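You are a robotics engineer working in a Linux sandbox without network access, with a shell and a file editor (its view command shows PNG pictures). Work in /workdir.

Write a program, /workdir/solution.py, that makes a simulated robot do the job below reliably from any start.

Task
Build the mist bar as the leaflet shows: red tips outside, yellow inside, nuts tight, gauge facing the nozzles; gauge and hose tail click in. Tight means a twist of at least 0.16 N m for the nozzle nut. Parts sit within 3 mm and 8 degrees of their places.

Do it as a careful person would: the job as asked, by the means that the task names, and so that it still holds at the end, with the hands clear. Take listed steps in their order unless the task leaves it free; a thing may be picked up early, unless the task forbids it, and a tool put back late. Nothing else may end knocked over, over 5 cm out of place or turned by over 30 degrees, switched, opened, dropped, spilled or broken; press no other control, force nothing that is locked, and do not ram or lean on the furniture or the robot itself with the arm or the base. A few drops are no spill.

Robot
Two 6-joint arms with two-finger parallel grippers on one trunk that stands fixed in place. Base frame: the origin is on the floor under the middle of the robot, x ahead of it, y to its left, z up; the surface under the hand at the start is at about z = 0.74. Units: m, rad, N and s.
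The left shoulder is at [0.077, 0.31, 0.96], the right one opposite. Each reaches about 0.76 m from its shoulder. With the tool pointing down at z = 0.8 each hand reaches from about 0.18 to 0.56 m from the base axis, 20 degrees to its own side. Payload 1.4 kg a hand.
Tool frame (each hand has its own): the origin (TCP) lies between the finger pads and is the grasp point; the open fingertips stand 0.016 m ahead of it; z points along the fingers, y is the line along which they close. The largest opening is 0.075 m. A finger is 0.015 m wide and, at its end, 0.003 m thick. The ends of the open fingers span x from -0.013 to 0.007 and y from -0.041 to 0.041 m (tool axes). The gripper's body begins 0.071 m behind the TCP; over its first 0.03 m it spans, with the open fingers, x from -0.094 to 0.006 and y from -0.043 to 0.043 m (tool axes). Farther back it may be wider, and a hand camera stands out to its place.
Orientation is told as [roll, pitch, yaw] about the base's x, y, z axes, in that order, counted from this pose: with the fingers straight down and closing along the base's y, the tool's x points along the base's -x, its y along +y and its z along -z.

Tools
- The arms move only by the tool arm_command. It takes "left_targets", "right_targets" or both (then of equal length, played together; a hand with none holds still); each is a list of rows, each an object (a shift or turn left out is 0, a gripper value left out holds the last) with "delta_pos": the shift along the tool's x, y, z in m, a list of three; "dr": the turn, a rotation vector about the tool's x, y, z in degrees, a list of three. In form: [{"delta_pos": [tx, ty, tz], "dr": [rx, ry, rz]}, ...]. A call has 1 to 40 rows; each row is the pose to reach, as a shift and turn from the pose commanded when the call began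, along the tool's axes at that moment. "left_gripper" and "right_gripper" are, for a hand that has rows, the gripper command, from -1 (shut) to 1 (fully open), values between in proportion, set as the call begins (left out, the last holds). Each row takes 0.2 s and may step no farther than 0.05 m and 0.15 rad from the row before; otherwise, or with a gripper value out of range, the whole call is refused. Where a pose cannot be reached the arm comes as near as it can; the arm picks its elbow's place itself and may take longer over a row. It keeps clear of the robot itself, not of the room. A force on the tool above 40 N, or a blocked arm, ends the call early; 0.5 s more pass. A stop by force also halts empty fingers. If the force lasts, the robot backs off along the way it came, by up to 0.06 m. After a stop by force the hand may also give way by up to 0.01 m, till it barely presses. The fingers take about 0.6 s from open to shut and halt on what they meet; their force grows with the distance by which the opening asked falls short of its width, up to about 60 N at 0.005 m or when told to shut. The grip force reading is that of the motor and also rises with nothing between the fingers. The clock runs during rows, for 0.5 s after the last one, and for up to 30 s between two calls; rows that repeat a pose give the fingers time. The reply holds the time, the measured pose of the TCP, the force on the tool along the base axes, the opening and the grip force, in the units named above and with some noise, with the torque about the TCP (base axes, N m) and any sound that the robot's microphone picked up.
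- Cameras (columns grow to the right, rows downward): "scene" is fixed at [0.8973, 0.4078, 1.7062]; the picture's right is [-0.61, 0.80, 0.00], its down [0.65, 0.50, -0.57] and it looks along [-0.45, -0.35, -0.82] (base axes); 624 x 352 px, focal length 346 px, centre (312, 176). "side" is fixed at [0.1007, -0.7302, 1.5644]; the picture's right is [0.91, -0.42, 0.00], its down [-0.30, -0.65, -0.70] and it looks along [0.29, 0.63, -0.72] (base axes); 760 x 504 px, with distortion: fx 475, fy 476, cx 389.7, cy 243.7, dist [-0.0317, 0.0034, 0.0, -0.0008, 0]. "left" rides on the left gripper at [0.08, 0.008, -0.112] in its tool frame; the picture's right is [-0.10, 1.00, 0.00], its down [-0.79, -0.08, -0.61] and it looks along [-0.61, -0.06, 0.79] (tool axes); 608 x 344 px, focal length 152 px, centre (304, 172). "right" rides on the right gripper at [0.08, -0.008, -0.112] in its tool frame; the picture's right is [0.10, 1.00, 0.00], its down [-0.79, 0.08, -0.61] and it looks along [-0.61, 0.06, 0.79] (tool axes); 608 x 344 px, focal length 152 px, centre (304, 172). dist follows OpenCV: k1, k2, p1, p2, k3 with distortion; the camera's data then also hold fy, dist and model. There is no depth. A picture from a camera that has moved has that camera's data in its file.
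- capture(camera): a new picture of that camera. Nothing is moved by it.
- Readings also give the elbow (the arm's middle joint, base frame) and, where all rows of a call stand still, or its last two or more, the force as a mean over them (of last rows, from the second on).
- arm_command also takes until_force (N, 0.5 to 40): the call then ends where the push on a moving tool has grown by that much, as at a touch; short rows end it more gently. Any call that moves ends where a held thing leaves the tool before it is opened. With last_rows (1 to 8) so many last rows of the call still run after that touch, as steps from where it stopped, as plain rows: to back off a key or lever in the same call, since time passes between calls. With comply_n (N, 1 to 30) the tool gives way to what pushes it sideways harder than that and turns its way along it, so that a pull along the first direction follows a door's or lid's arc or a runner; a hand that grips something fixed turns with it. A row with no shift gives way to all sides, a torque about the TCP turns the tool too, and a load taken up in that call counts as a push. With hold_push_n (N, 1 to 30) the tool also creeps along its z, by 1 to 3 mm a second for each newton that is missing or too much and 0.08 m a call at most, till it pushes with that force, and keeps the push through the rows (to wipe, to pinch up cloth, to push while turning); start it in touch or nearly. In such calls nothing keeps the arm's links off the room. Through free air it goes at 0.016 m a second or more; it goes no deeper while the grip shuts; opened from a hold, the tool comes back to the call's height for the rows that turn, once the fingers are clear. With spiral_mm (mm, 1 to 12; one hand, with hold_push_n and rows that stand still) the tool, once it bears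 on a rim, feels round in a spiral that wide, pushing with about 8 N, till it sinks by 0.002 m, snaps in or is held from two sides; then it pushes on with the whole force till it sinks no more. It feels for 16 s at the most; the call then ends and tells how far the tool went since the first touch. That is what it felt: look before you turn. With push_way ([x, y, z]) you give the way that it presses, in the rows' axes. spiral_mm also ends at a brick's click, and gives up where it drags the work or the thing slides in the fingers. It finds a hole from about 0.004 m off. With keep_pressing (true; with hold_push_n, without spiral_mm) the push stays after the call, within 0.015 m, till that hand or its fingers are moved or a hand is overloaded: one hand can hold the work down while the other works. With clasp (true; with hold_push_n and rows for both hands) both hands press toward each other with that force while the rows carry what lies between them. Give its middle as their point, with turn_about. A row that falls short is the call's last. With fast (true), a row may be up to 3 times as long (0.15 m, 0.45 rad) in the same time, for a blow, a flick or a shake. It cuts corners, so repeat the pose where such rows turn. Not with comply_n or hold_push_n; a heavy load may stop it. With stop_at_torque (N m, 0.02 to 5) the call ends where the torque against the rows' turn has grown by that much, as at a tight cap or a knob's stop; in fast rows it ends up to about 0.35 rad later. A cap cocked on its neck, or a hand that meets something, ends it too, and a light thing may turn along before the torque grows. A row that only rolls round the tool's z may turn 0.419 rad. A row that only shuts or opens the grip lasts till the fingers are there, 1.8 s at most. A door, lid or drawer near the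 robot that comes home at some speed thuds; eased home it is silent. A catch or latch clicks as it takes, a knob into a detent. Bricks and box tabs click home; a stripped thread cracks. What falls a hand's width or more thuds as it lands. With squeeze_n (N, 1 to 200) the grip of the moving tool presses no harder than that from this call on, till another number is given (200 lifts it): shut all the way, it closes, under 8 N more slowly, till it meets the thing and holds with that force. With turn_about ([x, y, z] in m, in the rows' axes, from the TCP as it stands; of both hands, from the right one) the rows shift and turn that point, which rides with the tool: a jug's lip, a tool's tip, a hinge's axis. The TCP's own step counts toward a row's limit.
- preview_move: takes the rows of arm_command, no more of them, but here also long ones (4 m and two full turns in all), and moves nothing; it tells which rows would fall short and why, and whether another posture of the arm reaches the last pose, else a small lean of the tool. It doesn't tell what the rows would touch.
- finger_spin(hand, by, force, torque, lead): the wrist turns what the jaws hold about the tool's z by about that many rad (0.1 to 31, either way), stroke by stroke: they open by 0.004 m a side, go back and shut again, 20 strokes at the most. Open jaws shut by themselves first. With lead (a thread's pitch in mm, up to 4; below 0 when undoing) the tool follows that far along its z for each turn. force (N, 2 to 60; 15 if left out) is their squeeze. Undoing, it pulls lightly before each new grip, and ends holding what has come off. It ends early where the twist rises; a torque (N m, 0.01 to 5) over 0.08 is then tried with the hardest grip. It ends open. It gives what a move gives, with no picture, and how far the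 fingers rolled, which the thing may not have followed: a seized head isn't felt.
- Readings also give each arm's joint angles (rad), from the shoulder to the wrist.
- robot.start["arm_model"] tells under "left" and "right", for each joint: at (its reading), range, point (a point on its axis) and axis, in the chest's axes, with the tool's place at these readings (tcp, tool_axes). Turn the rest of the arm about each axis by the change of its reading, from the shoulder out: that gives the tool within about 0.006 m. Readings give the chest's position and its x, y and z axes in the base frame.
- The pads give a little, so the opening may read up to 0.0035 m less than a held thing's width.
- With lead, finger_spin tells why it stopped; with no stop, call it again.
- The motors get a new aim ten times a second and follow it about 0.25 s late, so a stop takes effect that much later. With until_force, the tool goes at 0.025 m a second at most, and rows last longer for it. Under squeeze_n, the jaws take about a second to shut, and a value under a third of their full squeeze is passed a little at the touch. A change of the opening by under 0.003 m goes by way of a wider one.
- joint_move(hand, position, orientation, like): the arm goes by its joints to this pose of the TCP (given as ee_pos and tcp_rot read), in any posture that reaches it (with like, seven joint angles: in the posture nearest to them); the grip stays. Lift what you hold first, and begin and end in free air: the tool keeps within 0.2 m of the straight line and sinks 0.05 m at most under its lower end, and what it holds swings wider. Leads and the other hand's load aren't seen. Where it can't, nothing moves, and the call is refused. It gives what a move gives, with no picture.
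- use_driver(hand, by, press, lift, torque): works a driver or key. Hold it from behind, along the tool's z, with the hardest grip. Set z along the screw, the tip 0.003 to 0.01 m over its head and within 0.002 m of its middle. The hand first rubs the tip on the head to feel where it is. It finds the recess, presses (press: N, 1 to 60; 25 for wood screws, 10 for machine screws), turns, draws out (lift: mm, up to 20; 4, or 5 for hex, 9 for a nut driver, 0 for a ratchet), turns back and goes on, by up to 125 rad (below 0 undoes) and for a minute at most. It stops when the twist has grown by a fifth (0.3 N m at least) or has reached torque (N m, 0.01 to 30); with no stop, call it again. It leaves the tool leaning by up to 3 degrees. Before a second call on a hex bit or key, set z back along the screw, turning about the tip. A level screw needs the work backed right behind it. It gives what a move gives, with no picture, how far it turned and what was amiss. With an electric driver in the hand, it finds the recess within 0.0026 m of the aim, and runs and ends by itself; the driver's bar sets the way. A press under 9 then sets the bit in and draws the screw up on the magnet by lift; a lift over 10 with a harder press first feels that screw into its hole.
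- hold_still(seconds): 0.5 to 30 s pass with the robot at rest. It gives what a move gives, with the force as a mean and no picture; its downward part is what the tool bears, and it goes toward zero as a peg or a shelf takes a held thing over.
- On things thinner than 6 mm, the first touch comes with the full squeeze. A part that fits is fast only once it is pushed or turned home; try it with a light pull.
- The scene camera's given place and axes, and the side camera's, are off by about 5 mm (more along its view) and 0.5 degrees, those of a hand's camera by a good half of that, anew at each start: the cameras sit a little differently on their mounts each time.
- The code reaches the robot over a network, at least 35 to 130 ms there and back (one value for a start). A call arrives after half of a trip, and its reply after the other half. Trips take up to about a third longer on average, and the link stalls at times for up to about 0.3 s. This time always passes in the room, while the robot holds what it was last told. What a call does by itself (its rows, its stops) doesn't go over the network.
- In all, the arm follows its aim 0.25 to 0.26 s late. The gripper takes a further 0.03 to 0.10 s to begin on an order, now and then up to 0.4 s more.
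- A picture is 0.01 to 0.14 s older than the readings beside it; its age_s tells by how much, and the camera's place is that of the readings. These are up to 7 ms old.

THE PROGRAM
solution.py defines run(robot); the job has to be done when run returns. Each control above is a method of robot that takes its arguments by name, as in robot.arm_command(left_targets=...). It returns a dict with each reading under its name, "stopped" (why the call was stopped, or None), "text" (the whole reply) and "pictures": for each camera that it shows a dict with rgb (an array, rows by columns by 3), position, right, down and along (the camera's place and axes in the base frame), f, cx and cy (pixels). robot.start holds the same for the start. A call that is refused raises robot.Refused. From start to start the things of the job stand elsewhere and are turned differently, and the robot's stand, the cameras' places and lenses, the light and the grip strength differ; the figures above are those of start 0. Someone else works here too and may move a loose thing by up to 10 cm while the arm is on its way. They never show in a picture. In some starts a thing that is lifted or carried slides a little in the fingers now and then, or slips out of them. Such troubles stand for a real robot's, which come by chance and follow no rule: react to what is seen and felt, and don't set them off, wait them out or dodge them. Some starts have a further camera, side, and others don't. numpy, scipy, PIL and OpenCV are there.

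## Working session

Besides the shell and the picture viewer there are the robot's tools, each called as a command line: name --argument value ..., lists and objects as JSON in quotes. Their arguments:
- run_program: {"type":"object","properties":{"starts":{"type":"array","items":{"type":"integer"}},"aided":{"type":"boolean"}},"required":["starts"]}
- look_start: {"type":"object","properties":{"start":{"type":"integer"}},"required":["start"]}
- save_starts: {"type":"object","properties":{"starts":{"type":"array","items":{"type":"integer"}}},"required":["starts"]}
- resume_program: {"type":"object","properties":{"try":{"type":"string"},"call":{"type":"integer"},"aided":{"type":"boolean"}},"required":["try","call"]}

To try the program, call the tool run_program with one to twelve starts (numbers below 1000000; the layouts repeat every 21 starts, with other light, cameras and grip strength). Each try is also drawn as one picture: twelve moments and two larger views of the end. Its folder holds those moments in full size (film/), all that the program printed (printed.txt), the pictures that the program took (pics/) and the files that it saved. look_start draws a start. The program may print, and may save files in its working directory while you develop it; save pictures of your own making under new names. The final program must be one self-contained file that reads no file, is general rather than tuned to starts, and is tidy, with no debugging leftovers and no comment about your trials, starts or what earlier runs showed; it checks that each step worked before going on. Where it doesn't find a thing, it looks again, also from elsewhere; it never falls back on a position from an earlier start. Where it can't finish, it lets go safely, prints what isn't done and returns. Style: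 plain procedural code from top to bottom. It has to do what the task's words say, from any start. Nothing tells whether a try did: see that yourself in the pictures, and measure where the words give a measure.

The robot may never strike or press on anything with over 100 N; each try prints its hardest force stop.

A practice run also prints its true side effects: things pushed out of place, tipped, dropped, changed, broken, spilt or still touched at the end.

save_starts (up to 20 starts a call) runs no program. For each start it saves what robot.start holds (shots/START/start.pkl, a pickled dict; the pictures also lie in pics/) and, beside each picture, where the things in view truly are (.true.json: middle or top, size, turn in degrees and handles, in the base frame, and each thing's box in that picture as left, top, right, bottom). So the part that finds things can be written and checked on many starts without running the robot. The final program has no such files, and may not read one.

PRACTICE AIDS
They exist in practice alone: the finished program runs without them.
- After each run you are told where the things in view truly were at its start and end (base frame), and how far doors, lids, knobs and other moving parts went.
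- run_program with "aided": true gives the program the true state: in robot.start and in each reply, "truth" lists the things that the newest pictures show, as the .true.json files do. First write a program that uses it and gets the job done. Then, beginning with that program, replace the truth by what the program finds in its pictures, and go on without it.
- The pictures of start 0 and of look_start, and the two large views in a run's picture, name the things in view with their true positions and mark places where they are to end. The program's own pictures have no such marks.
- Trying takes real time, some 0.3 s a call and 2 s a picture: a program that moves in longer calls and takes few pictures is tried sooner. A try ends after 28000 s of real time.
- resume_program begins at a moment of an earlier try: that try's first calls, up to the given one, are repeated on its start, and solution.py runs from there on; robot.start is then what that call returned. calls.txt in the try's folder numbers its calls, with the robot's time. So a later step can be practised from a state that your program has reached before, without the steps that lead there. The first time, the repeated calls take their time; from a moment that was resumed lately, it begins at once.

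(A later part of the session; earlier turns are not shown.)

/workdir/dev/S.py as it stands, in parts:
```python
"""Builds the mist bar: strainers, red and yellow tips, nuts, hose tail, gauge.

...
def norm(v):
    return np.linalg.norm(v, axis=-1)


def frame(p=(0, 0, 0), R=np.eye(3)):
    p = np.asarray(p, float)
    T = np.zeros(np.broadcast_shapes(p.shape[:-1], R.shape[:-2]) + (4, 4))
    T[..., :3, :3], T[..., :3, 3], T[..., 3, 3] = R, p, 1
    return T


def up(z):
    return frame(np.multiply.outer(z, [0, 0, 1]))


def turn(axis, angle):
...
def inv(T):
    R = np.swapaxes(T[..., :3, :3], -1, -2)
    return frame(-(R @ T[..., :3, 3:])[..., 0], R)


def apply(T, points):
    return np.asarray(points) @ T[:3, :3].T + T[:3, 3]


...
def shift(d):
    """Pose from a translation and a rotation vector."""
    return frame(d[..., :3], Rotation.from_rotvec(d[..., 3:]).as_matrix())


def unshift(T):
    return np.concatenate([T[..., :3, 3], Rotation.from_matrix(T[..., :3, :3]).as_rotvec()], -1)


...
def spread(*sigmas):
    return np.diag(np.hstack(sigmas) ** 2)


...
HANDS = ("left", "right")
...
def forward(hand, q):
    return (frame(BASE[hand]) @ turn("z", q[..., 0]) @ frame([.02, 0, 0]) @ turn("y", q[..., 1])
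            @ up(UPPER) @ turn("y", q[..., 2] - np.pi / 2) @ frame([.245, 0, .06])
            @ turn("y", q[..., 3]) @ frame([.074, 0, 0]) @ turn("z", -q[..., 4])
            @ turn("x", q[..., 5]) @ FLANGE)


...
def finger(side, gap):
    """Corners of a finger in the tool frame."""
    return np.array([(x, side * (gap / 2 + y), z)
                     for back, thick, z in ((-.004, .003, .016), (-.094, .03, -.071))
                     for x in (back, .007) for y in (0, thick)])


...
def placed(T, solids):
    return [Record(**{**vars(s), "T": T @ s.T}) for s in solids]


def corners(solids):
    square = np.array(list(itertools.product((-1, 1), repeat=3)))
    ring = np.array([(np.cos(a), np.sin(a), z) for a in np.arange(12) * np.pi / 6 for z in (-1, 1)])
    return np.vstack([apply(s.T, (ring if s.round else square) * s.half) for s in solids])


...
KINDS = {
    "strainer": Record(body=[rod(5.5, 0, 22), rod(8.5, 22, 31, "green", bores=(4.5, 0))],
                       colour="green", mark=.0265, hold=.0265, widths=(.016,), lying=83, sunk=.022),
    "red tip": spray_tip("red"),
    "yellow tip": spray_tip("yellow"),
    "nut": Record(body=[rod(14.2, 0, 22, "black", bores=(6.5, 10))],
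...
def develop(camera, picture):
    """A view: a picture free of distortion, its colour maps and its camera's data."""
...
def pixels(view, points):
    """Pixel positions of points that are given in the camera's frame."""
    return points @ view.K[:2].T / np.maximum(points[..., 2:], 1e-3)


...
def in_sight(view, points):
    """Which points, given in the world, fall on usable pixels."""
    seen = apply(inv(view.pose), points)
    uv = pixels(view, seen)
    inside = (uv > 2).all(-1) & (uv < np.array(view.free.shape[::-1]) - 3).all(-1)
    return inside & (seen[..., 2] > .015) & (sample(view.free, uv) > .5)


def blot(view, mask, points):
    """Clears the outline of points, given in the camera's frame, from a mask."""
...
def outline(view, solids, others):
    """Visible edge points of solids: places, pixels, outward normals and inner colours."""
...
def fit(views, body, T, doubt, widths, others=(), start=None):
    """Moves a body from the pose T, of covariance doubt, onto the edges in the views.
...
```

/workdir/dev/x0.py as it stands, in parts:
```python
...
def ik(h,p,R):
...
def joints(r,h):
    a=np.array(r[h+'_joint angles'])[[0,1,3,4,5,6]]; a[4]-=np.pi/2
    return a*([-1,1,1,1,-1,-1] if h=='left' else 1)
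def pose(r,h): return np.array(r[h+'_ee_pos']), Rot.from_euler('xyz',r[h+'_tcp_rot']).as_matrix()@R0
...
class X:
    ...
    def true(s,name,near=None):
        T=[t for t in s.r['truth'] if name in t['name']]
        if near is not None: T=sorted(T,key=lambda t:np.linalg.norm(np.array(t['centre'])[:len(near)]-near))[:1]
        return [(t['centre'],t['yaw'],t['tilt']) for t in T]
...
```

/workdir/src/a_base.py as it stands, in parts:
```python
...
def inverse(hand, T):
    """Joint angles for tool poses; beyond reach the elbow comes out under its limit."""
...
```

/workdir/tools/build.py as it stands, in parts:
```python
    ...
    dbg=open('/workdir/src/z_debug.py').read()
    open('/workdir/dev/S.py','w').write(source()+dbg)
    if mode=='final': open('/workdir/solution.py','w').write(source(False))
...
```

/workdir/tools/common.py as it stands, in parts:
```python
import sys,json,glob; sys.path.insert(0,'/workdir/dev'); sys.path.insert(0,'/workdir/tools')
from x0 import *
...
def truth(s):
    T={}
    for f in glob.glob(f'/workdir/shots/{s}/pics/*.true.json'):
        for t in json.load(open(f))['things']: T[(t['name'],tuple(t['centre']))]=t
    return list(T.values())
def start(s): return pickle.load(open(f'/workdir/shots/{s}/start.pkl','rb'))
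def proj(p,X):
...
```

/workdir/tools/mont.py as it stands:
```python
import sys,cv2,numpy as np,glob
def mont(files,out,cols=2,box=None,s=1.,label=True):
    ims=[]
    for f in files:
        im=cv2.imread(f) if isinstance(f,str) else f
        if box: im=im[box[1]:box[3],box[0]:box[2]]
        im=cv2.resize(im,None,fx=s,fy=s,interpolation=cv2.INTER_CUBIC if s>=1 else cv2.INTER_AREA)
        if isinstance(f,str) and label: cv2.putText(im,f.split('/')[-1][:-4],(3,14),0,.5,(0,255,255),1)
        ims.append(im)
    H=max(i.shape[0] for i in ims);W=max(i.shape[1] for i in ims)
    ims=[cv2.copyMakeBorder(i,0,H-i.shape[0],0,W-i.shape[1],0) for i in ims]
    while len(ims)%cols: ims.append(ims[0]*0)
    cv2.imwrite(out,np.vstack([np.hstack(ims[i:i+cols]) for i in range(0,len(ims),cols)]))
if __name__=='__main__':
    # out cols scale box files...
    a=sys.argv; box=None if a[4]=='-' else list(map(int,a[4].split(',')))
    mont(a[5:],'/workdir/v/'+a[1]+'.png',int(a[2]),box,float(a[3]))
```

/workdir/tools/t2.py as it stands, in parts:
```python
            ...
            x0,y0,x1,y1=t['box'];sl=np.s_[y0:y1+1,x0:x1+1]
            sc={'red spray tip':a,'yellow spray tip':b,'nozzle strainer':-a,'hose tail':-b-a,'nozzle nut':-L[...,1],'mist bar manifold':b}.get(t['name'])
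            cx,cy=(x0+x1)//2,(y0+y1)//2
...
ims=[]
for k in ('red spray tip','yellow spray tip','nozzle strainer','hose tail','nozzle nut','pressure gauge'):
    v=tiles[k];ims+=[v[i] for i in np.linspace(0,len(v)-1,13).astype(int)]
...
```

```bash
cd /workdir; cat > tools/lib.py <<'E'
import sys,json,glob,pickle,time; sys.path.insert(0,'/workdir/dev'); sys.path.insert(0,'/workdir/tools')
import S
from S import *
from mont import mont
np.set_printoptions(precision=4,suppress=True,linewidth=190)
NAMES={'nozzle strainer':'strainer','red spray tip':'red tip','yellow spray tip':'yellow tip','nozzle nut':'nut','hose tail':'hose tail','pressure gauge':'gauge'}
HALF={'strainer':.0155,'red tip':.009,'yellow tip':.009,'nut':.011,'hose tail':.028,'gauge':.0395}
def truth(s):
    T={}
    for f in glob.glob(f'/workdir/shots/{s}/pics/*.true.json'):
        for t in json.load(open(f))['things']: T[(t['name'],tuple(t['centre']))]=t
    return list(T.values())
def start(s): return pickle.load(open(f'/workdir/shots/{s}/start.pkl','rb'))
def draw(view,solids,size=300,pad=10,dots=True,text='',box=None):
    uv=outline(view,solids,[])[1];H,W=view.rgb.shape[:2]
    al=pixels(view,apply(inv(view.pose),corners(solids)))
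    x0,y0,x1,y1=box or (*np.clip(al.min(0)-pad,0,[W-9,H-9]).astype(int),*np.clip(al.max(0)+pad,9,[W,H]).astype(int))
    s=min(size/(x1-x0),size/(y1-y0))
    im=cv2.resize(view.rgb[y0:y1,x0:x1,::-1],None,fx=s,fy=s,interpolation=cv2.INTER_CUBIC)
    for u in uv if dots else (): cv2.circle(im,tuple((((u-[x0,y0]+.5)*s-.5)*8).round().astype(int).tolist()),8,(255,0,255),-1,cv2.LINE_AA,3)
    cv2.putText(im,text,(3,13),0,.45,(0,255,255),1)
    return im
E
cat > tools/q4.py <<'E'
from lib import *
import x0
C=list(pickle.load(open('dev/cal.pkl','rb')).values());C={0:C[0],1:C[1],3:C[2]}
def views():
  for f in sorted(glob.glob('runs/0*/log.pkl')):
    log=pickle.load(open(f,'rb')); log=log[0] if isinstance(log,tuple) else log
    c=C[int(f.split('start')[1][0])]
    for l in log:
        h=l['cam']
        if h not in HANDS or not l['truth']: continue
        q=x0.ik(h,*x0.pose(l['read'],h))
        if q is None: continue
        tool=frame(c[h][12:15])@forward(h,q+c[h][:6]);v=None
        for t in l['truth']:
            if t['name'] in NAMES and t['tilt']<2 and norm(np.array(t['centre'])-apply(tool,[.08,0,-.11]))<.17:
                if v is None:
                    v=develop(h,l['pic']);v.pose=tool@inv(frame(*x0.pose(l['read'],h)))@v.told@shift(c[h][6:12])
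                    for s in(-1,1): blot(v,v.free,apply(inv(v.pose)@tool,finger(s,l['read'][h+'_finger_gap'])))
                k=NAMES[t['name']];T=frame(t['centre'])@turn('z',np.radians(t['yaw']))@up(-HALF[k])
                if in_sight(v,corners(placed(T,KINDS[k].body))).mean()>.6 and l['name'] not in('in','done','over'): yield k,v,T,f[5:15]+l['name']
if __name__=='__main__':
    V=list(views());ims=[]
    for k in ('strainer','tip','nut','hose','gauge'):
        W=sorted([x for x in V if k in x[0]],key=lambda x:norm(x[1].pose[:3,3]-x[2][:3,3]));print(k,len(W))
        for kk,v,T,n in W[:3]+W[3::max(1,len(W)//3)][:2]:
            r=fit([v],KINDS[kk].body,T,spread([.002]*3,[.01]*3),(3,2,1,.7))
            ims.append(draw(v,placed(r.T,KINDS[kk].body),280,6,text='%.2f %s'%(r.score,(unshift(inv(T)@r.T)[:3]*1e3).round(1))))
    mont(ims,'v/a.png',5)
E
python tools/q4.py
```

```text
Traceback (most recent call last):
  File "/workdir/tools/q4.py", line 22, in <module>
    V=list(views());ims=[]
  File "/workdir/tools/q4.py", line 9, in views
    h=l['cam']
      ~^^^^^^^
KeyError: 'cam'
```

View /workdir/v/a.png

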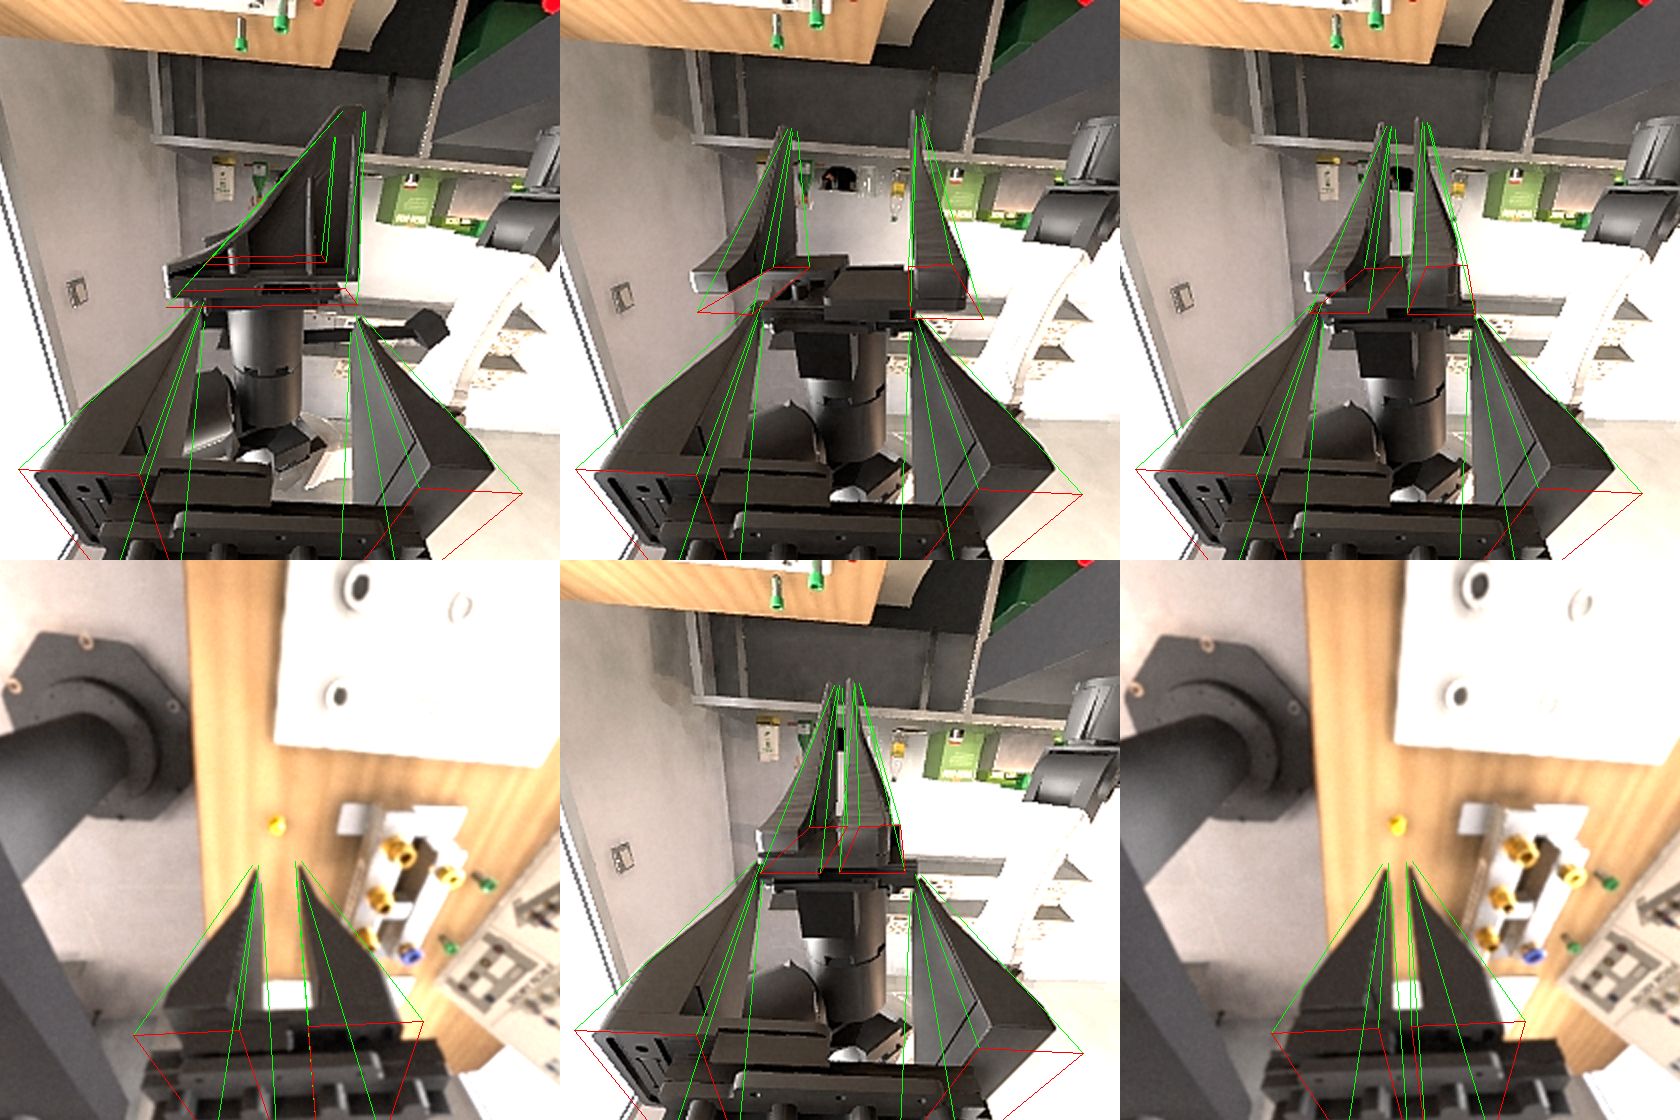

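```bash
cd /workdir; rm -f v/a.png; sed -i "s/h=l\['cam'\]/h=l.get('cam')/" tools/q4.py; python tools/q4.py; python - <<'E'
import sys; sys.path.insert(0,'tools')
from lib import *
for h in HANDS: print(h,[(s,int(np.percentile(np.abs(cv2.Laplacian(start(s)['pictures'][h]['rgb'][...,1],cv2.CV_32F)),99.5))) for s in range(24)])
E
```

```text
strainer 17
tip 25
nut 18
hose 5
gauge 3
left [(0, 37), (1, 54), (2, 124), (3, 53), (4, 75), (5, 55), (6, 39), (7, 108), (8, 54), (9, 59), (10, 84), (11, 62), (12, 128), (13, 114), (14, 184), (15, 143), (16, 69), (17, 136), (18, 148), (19, 55), (20, 51), (21, 152), (22, 52), (23, 98)]
right [(0, 245), (1, 51), (2, 98), (3, 94), (4, 84), (5, 92), (6, 134), (7, 150), (8, 74), (9, 69), (10, 180), (11, 160), (12, 182), (13, 126), (14, 51), (15, 86), (16, 85), (17, 57), (18, 49), (19, 75), (20, 47), (21, 92), (22, 104), (23, 199)]
```

View /workdir/v/a.png

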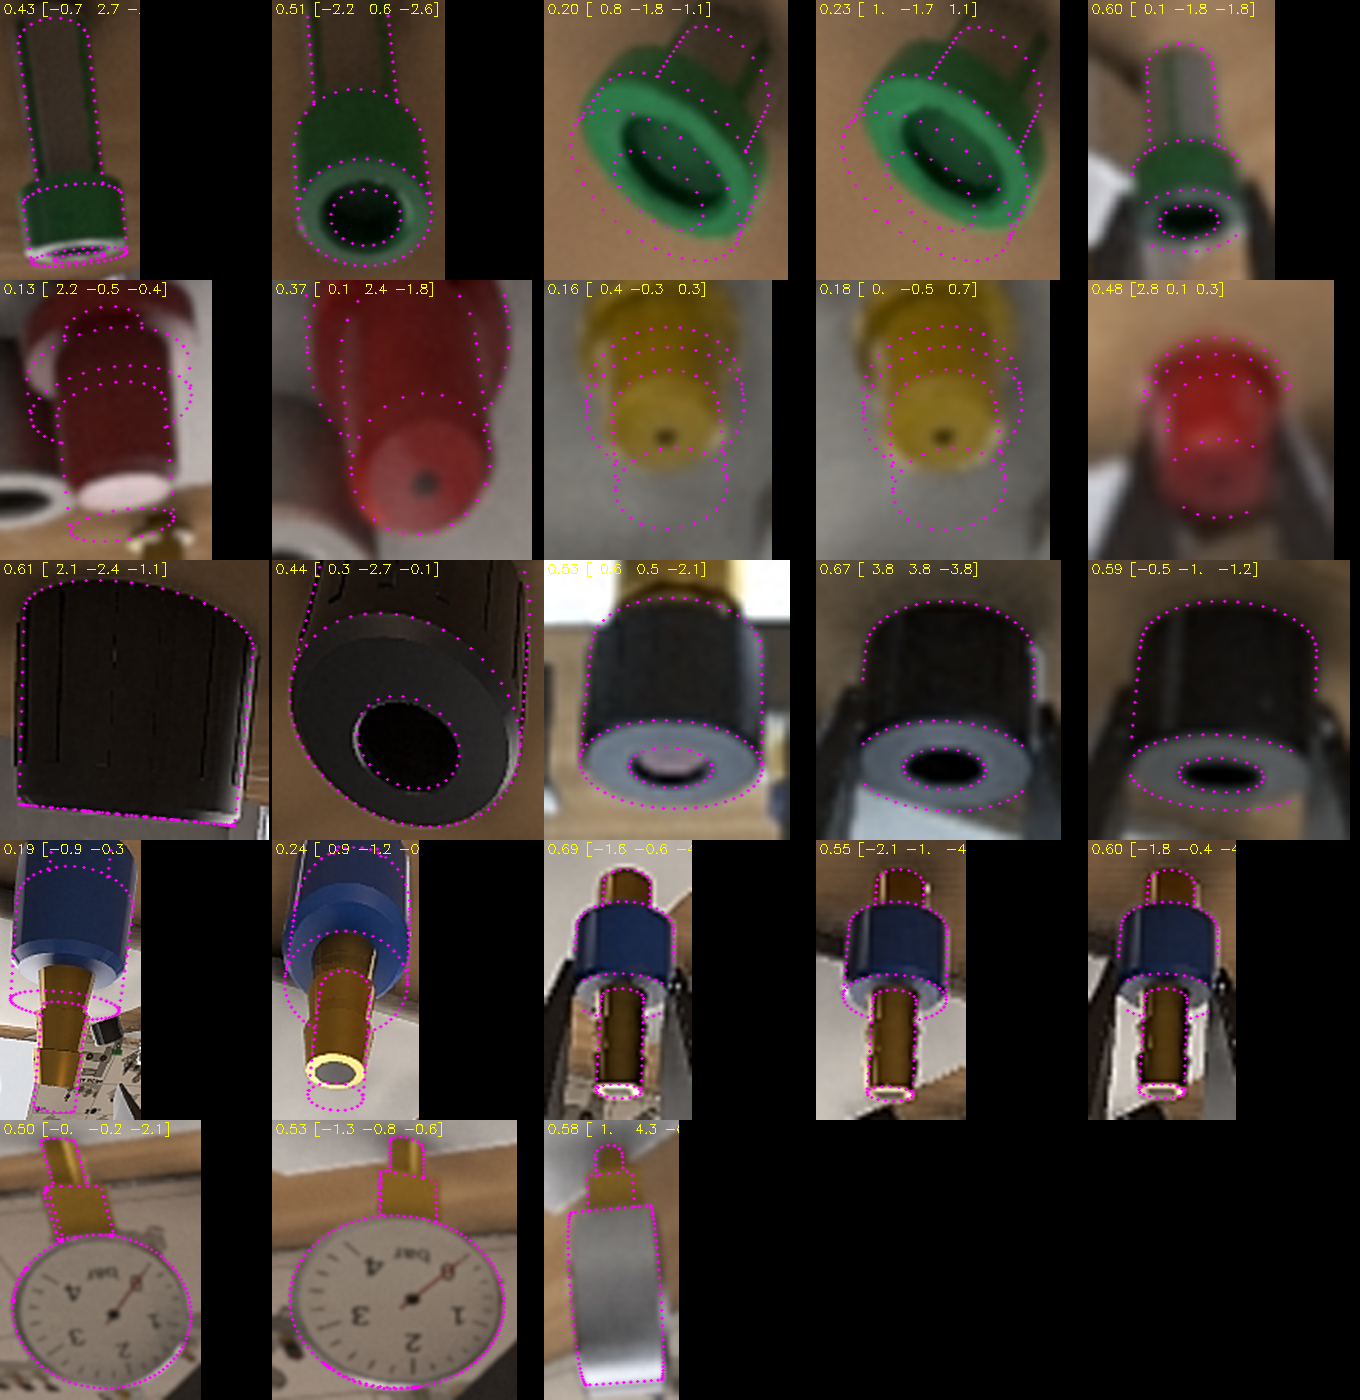

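```bash
cd /workdir; cat > tools/q5.py <<'E'
from lib import *
import x0
log,mv=pickle.load(open('runs/010_start1/log.pkl','rb'))
D=np.array([inverse(h,frame(*x0.pose(r,h)))-x0.joints(r,h) for h,c,r in mv]);print((D.std(0)*1e3).round(2),(D.mean(0)*1e3).round(2))
Q=np.array([x0.joints(r,'right') for h,c,r in mv]);print(sorted(set(Q[:,0]))[:60])
Q=np.array([inverse('right',frame(*x0.pose(r,'right'))) for h,c,r in mv]);print(np.sort(Q[:,0])[40:100].round(4))
print([(r['left_ee_pos'],r['left_joint angles']) for h,c,r in mv[-4:]])
for l in log[:12:2]:
    v=develop(l['cam'],l['pic']);print(unshift(inv(frame(*x0.pose(l['read'],l['cam'])))@v.told))
print({k:v for k,v in l['pic'].items() if k!='rgb'})
for s in (0,1,2,3):
    r=start(s);print([unshift(inv(frame(*x0.pose(r,h)))@develop(h,r['pictures'][h]).told) for h in HANDS])
print(start(3)['arm_model']['left'])
E
python tools/q5.py
```

```text
[0.67 1.16 2.01 1.77 0.93 0.84] [ 0.06 -0.29  0.1   0.14  0.06  0.13]
[np.float64(-0.559), np.float64(-0.557), np.float64(0.253), np.float64(0.255), np.float64(0.257), np.float64(0.258), np.float64(0.26), np.float64(0.262), np.float64(0.569), np.float64(0.571), np.float64(0.572), np.float64(0.574), np.float64(0.576), np.float64(0.578), np.float64(0.653), np.float64(0.654), np.float64(0.658), np.float64(0.684), np.float64(0.686), np.float64(0.689), np.float64(0.695), np.float64(0.696), np.float64(0.698), np.float64(0.707), np.float64(0.717), np.float64(0.719), np.float64(0.721), np.float64(0.723), np.float64(0.726), np.float64(0.728)]
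[0.2556 0.2559 0.2579 0.2591 0.26   0.2608 0.2623 0.5687 0.5689 0.5689 0.569  0.5691 0.5693 0.5695 0.5696 0.5697 0.5698 0.5702 0.5703 0.5707 0.5707 0.5707 0.5708 0.5708
 0.571  0.571  0.5711 0.5712 0.5712 0.5715 0.5719 0.5723 0.5723 0.5723 0.5725 0.5727 0.5727 0.5749 0.5753 0.577  0.5776 0.6526 0.6531 0.6551 0.6573 0.6588 0.6845 0.6857
 0.689  0.6893 0.6955 0.6966 0.6978 0.6988 0.7067 0.7177 0.7179 0.718  0.718  0.7193]
[([0.3041, 0.4027, 0.9563], [-0.428, -0.058, 0.0, 1.96, 1.023, 1.508, -0.061]), ([0.3041, 0.4027, 0.9563], [-0.428, -0.058, 0.0, 1.96, 1.023, 1.508, -0.061]), ([0.3041, 0.4027, 0.9563], [-0.428, -0.058, 0.0, 1.96, 1.023, 1.508, -0.061]), ([0.3041, 0.4027, 0.9563], [-0.428, -0.058, 0.0, 1.96, 1.023, 1.508, -0.061])]
[ 0.0803  0.0077 -0.1111 -0.4971 -0.5459  1.6017]
[ 0.0805  0.0077 -0.1112 -0.4965 -0.5471  1.6007]
[ 0.0806  0.0081 -0.1109 -0.4965 -0.5472  1.6015]
[ 0.0809  0.0081 -0.1109 -0.4975 -0.5476  1.6012]
[ 0.0809  0.0082 -0.1117 -0.4984 -0.548   1.6008]
[ 0.0807  0.0082 -0.1113 -0.4972 -0.5493  1.6012]
{'position': array([0.4095, 0.0899, 0.9076]), 'right': array([ 0.5764,  0.8172, -0.0059]), 'down': array([ 0.3433, -0.2355,  0.9093]), 'along': array([ 0.7416, -0.5261, -0.4162]), 'f': 152.1, 'cx': 304.0, 'cy': 172.0, 'age_s': 0.027}
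[array([ 0.0796,  0.0075, -0.1105, -0.4965, -0.5453,  1.6036]), array([ 0.0785, -0.0093, -0.1111, -0.5329, -0.4814,  1.416 ])]
[array([ 0.0804,  0.0082, -0.1107, -0.496 , -0.5482,  1.6005]), array([ 0.0803, -0.0065, -0.1111, -0.5334, -0.485 ,  1.4149])]
[array([ 0.0801,  0.0075, -0.1107, -0.497 , -0.5465,  1.6015]), array([ 0.0819, -0.0083, -0.111 , -0.5339, -0.4847,  1.4142])]
[array([ 0.0799,  0.008 , -0.1103, -0.4974, -0.5476,  1.6028]), array([ 0.078 , -0.0068, -0.111 , -0.5336, -0.4826,  1.4166])]
{'at': [-0.68469, 0.07208, 0.0, 1.77133, 1.29346, 1.58144, -0.68138], 'range': [[-2.58309, 3.01942], [-1.53589, 2.05949], [0.0, 0.0], [0.03491, 3.05433], [-1.53589, 1.53589], [0.03491, 3.10669], [-2.05949, 2.05949]], 'point': [[0.06, 0.3, -0.0409], [0.0755, 0.3126, 0.0], [0.0755, 0.3126, 0.0], [0.0902, 0.3247, 0.2633], [0.2855, 0.4841, 0.2551], [0.3164, 0.5093, 0.1813], [0.2857, 0.4847, 0.1458]], 'axis': [[0.0, 0.0, -1.0], [-0.6324, 0.7746, 0.0], [0.0, 0.0, 0.0], [-0.6324, 0.7746, 0.0], [-0.6324, 0.7746, 0.0], [0.7746, 0.6324, 0.0048], [0.003, -0.0112, 0.9999]], 'slides': [False, False, False, False, False, False, False], 'tcp': [0.2413, 0.4861, 0.015], 'tool_axes': [[-1.0, -0.0033, 0.003], [-0.0033, 0.9999, 0.0113], [-0.003, 0.0112, -0.9999]]}
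```

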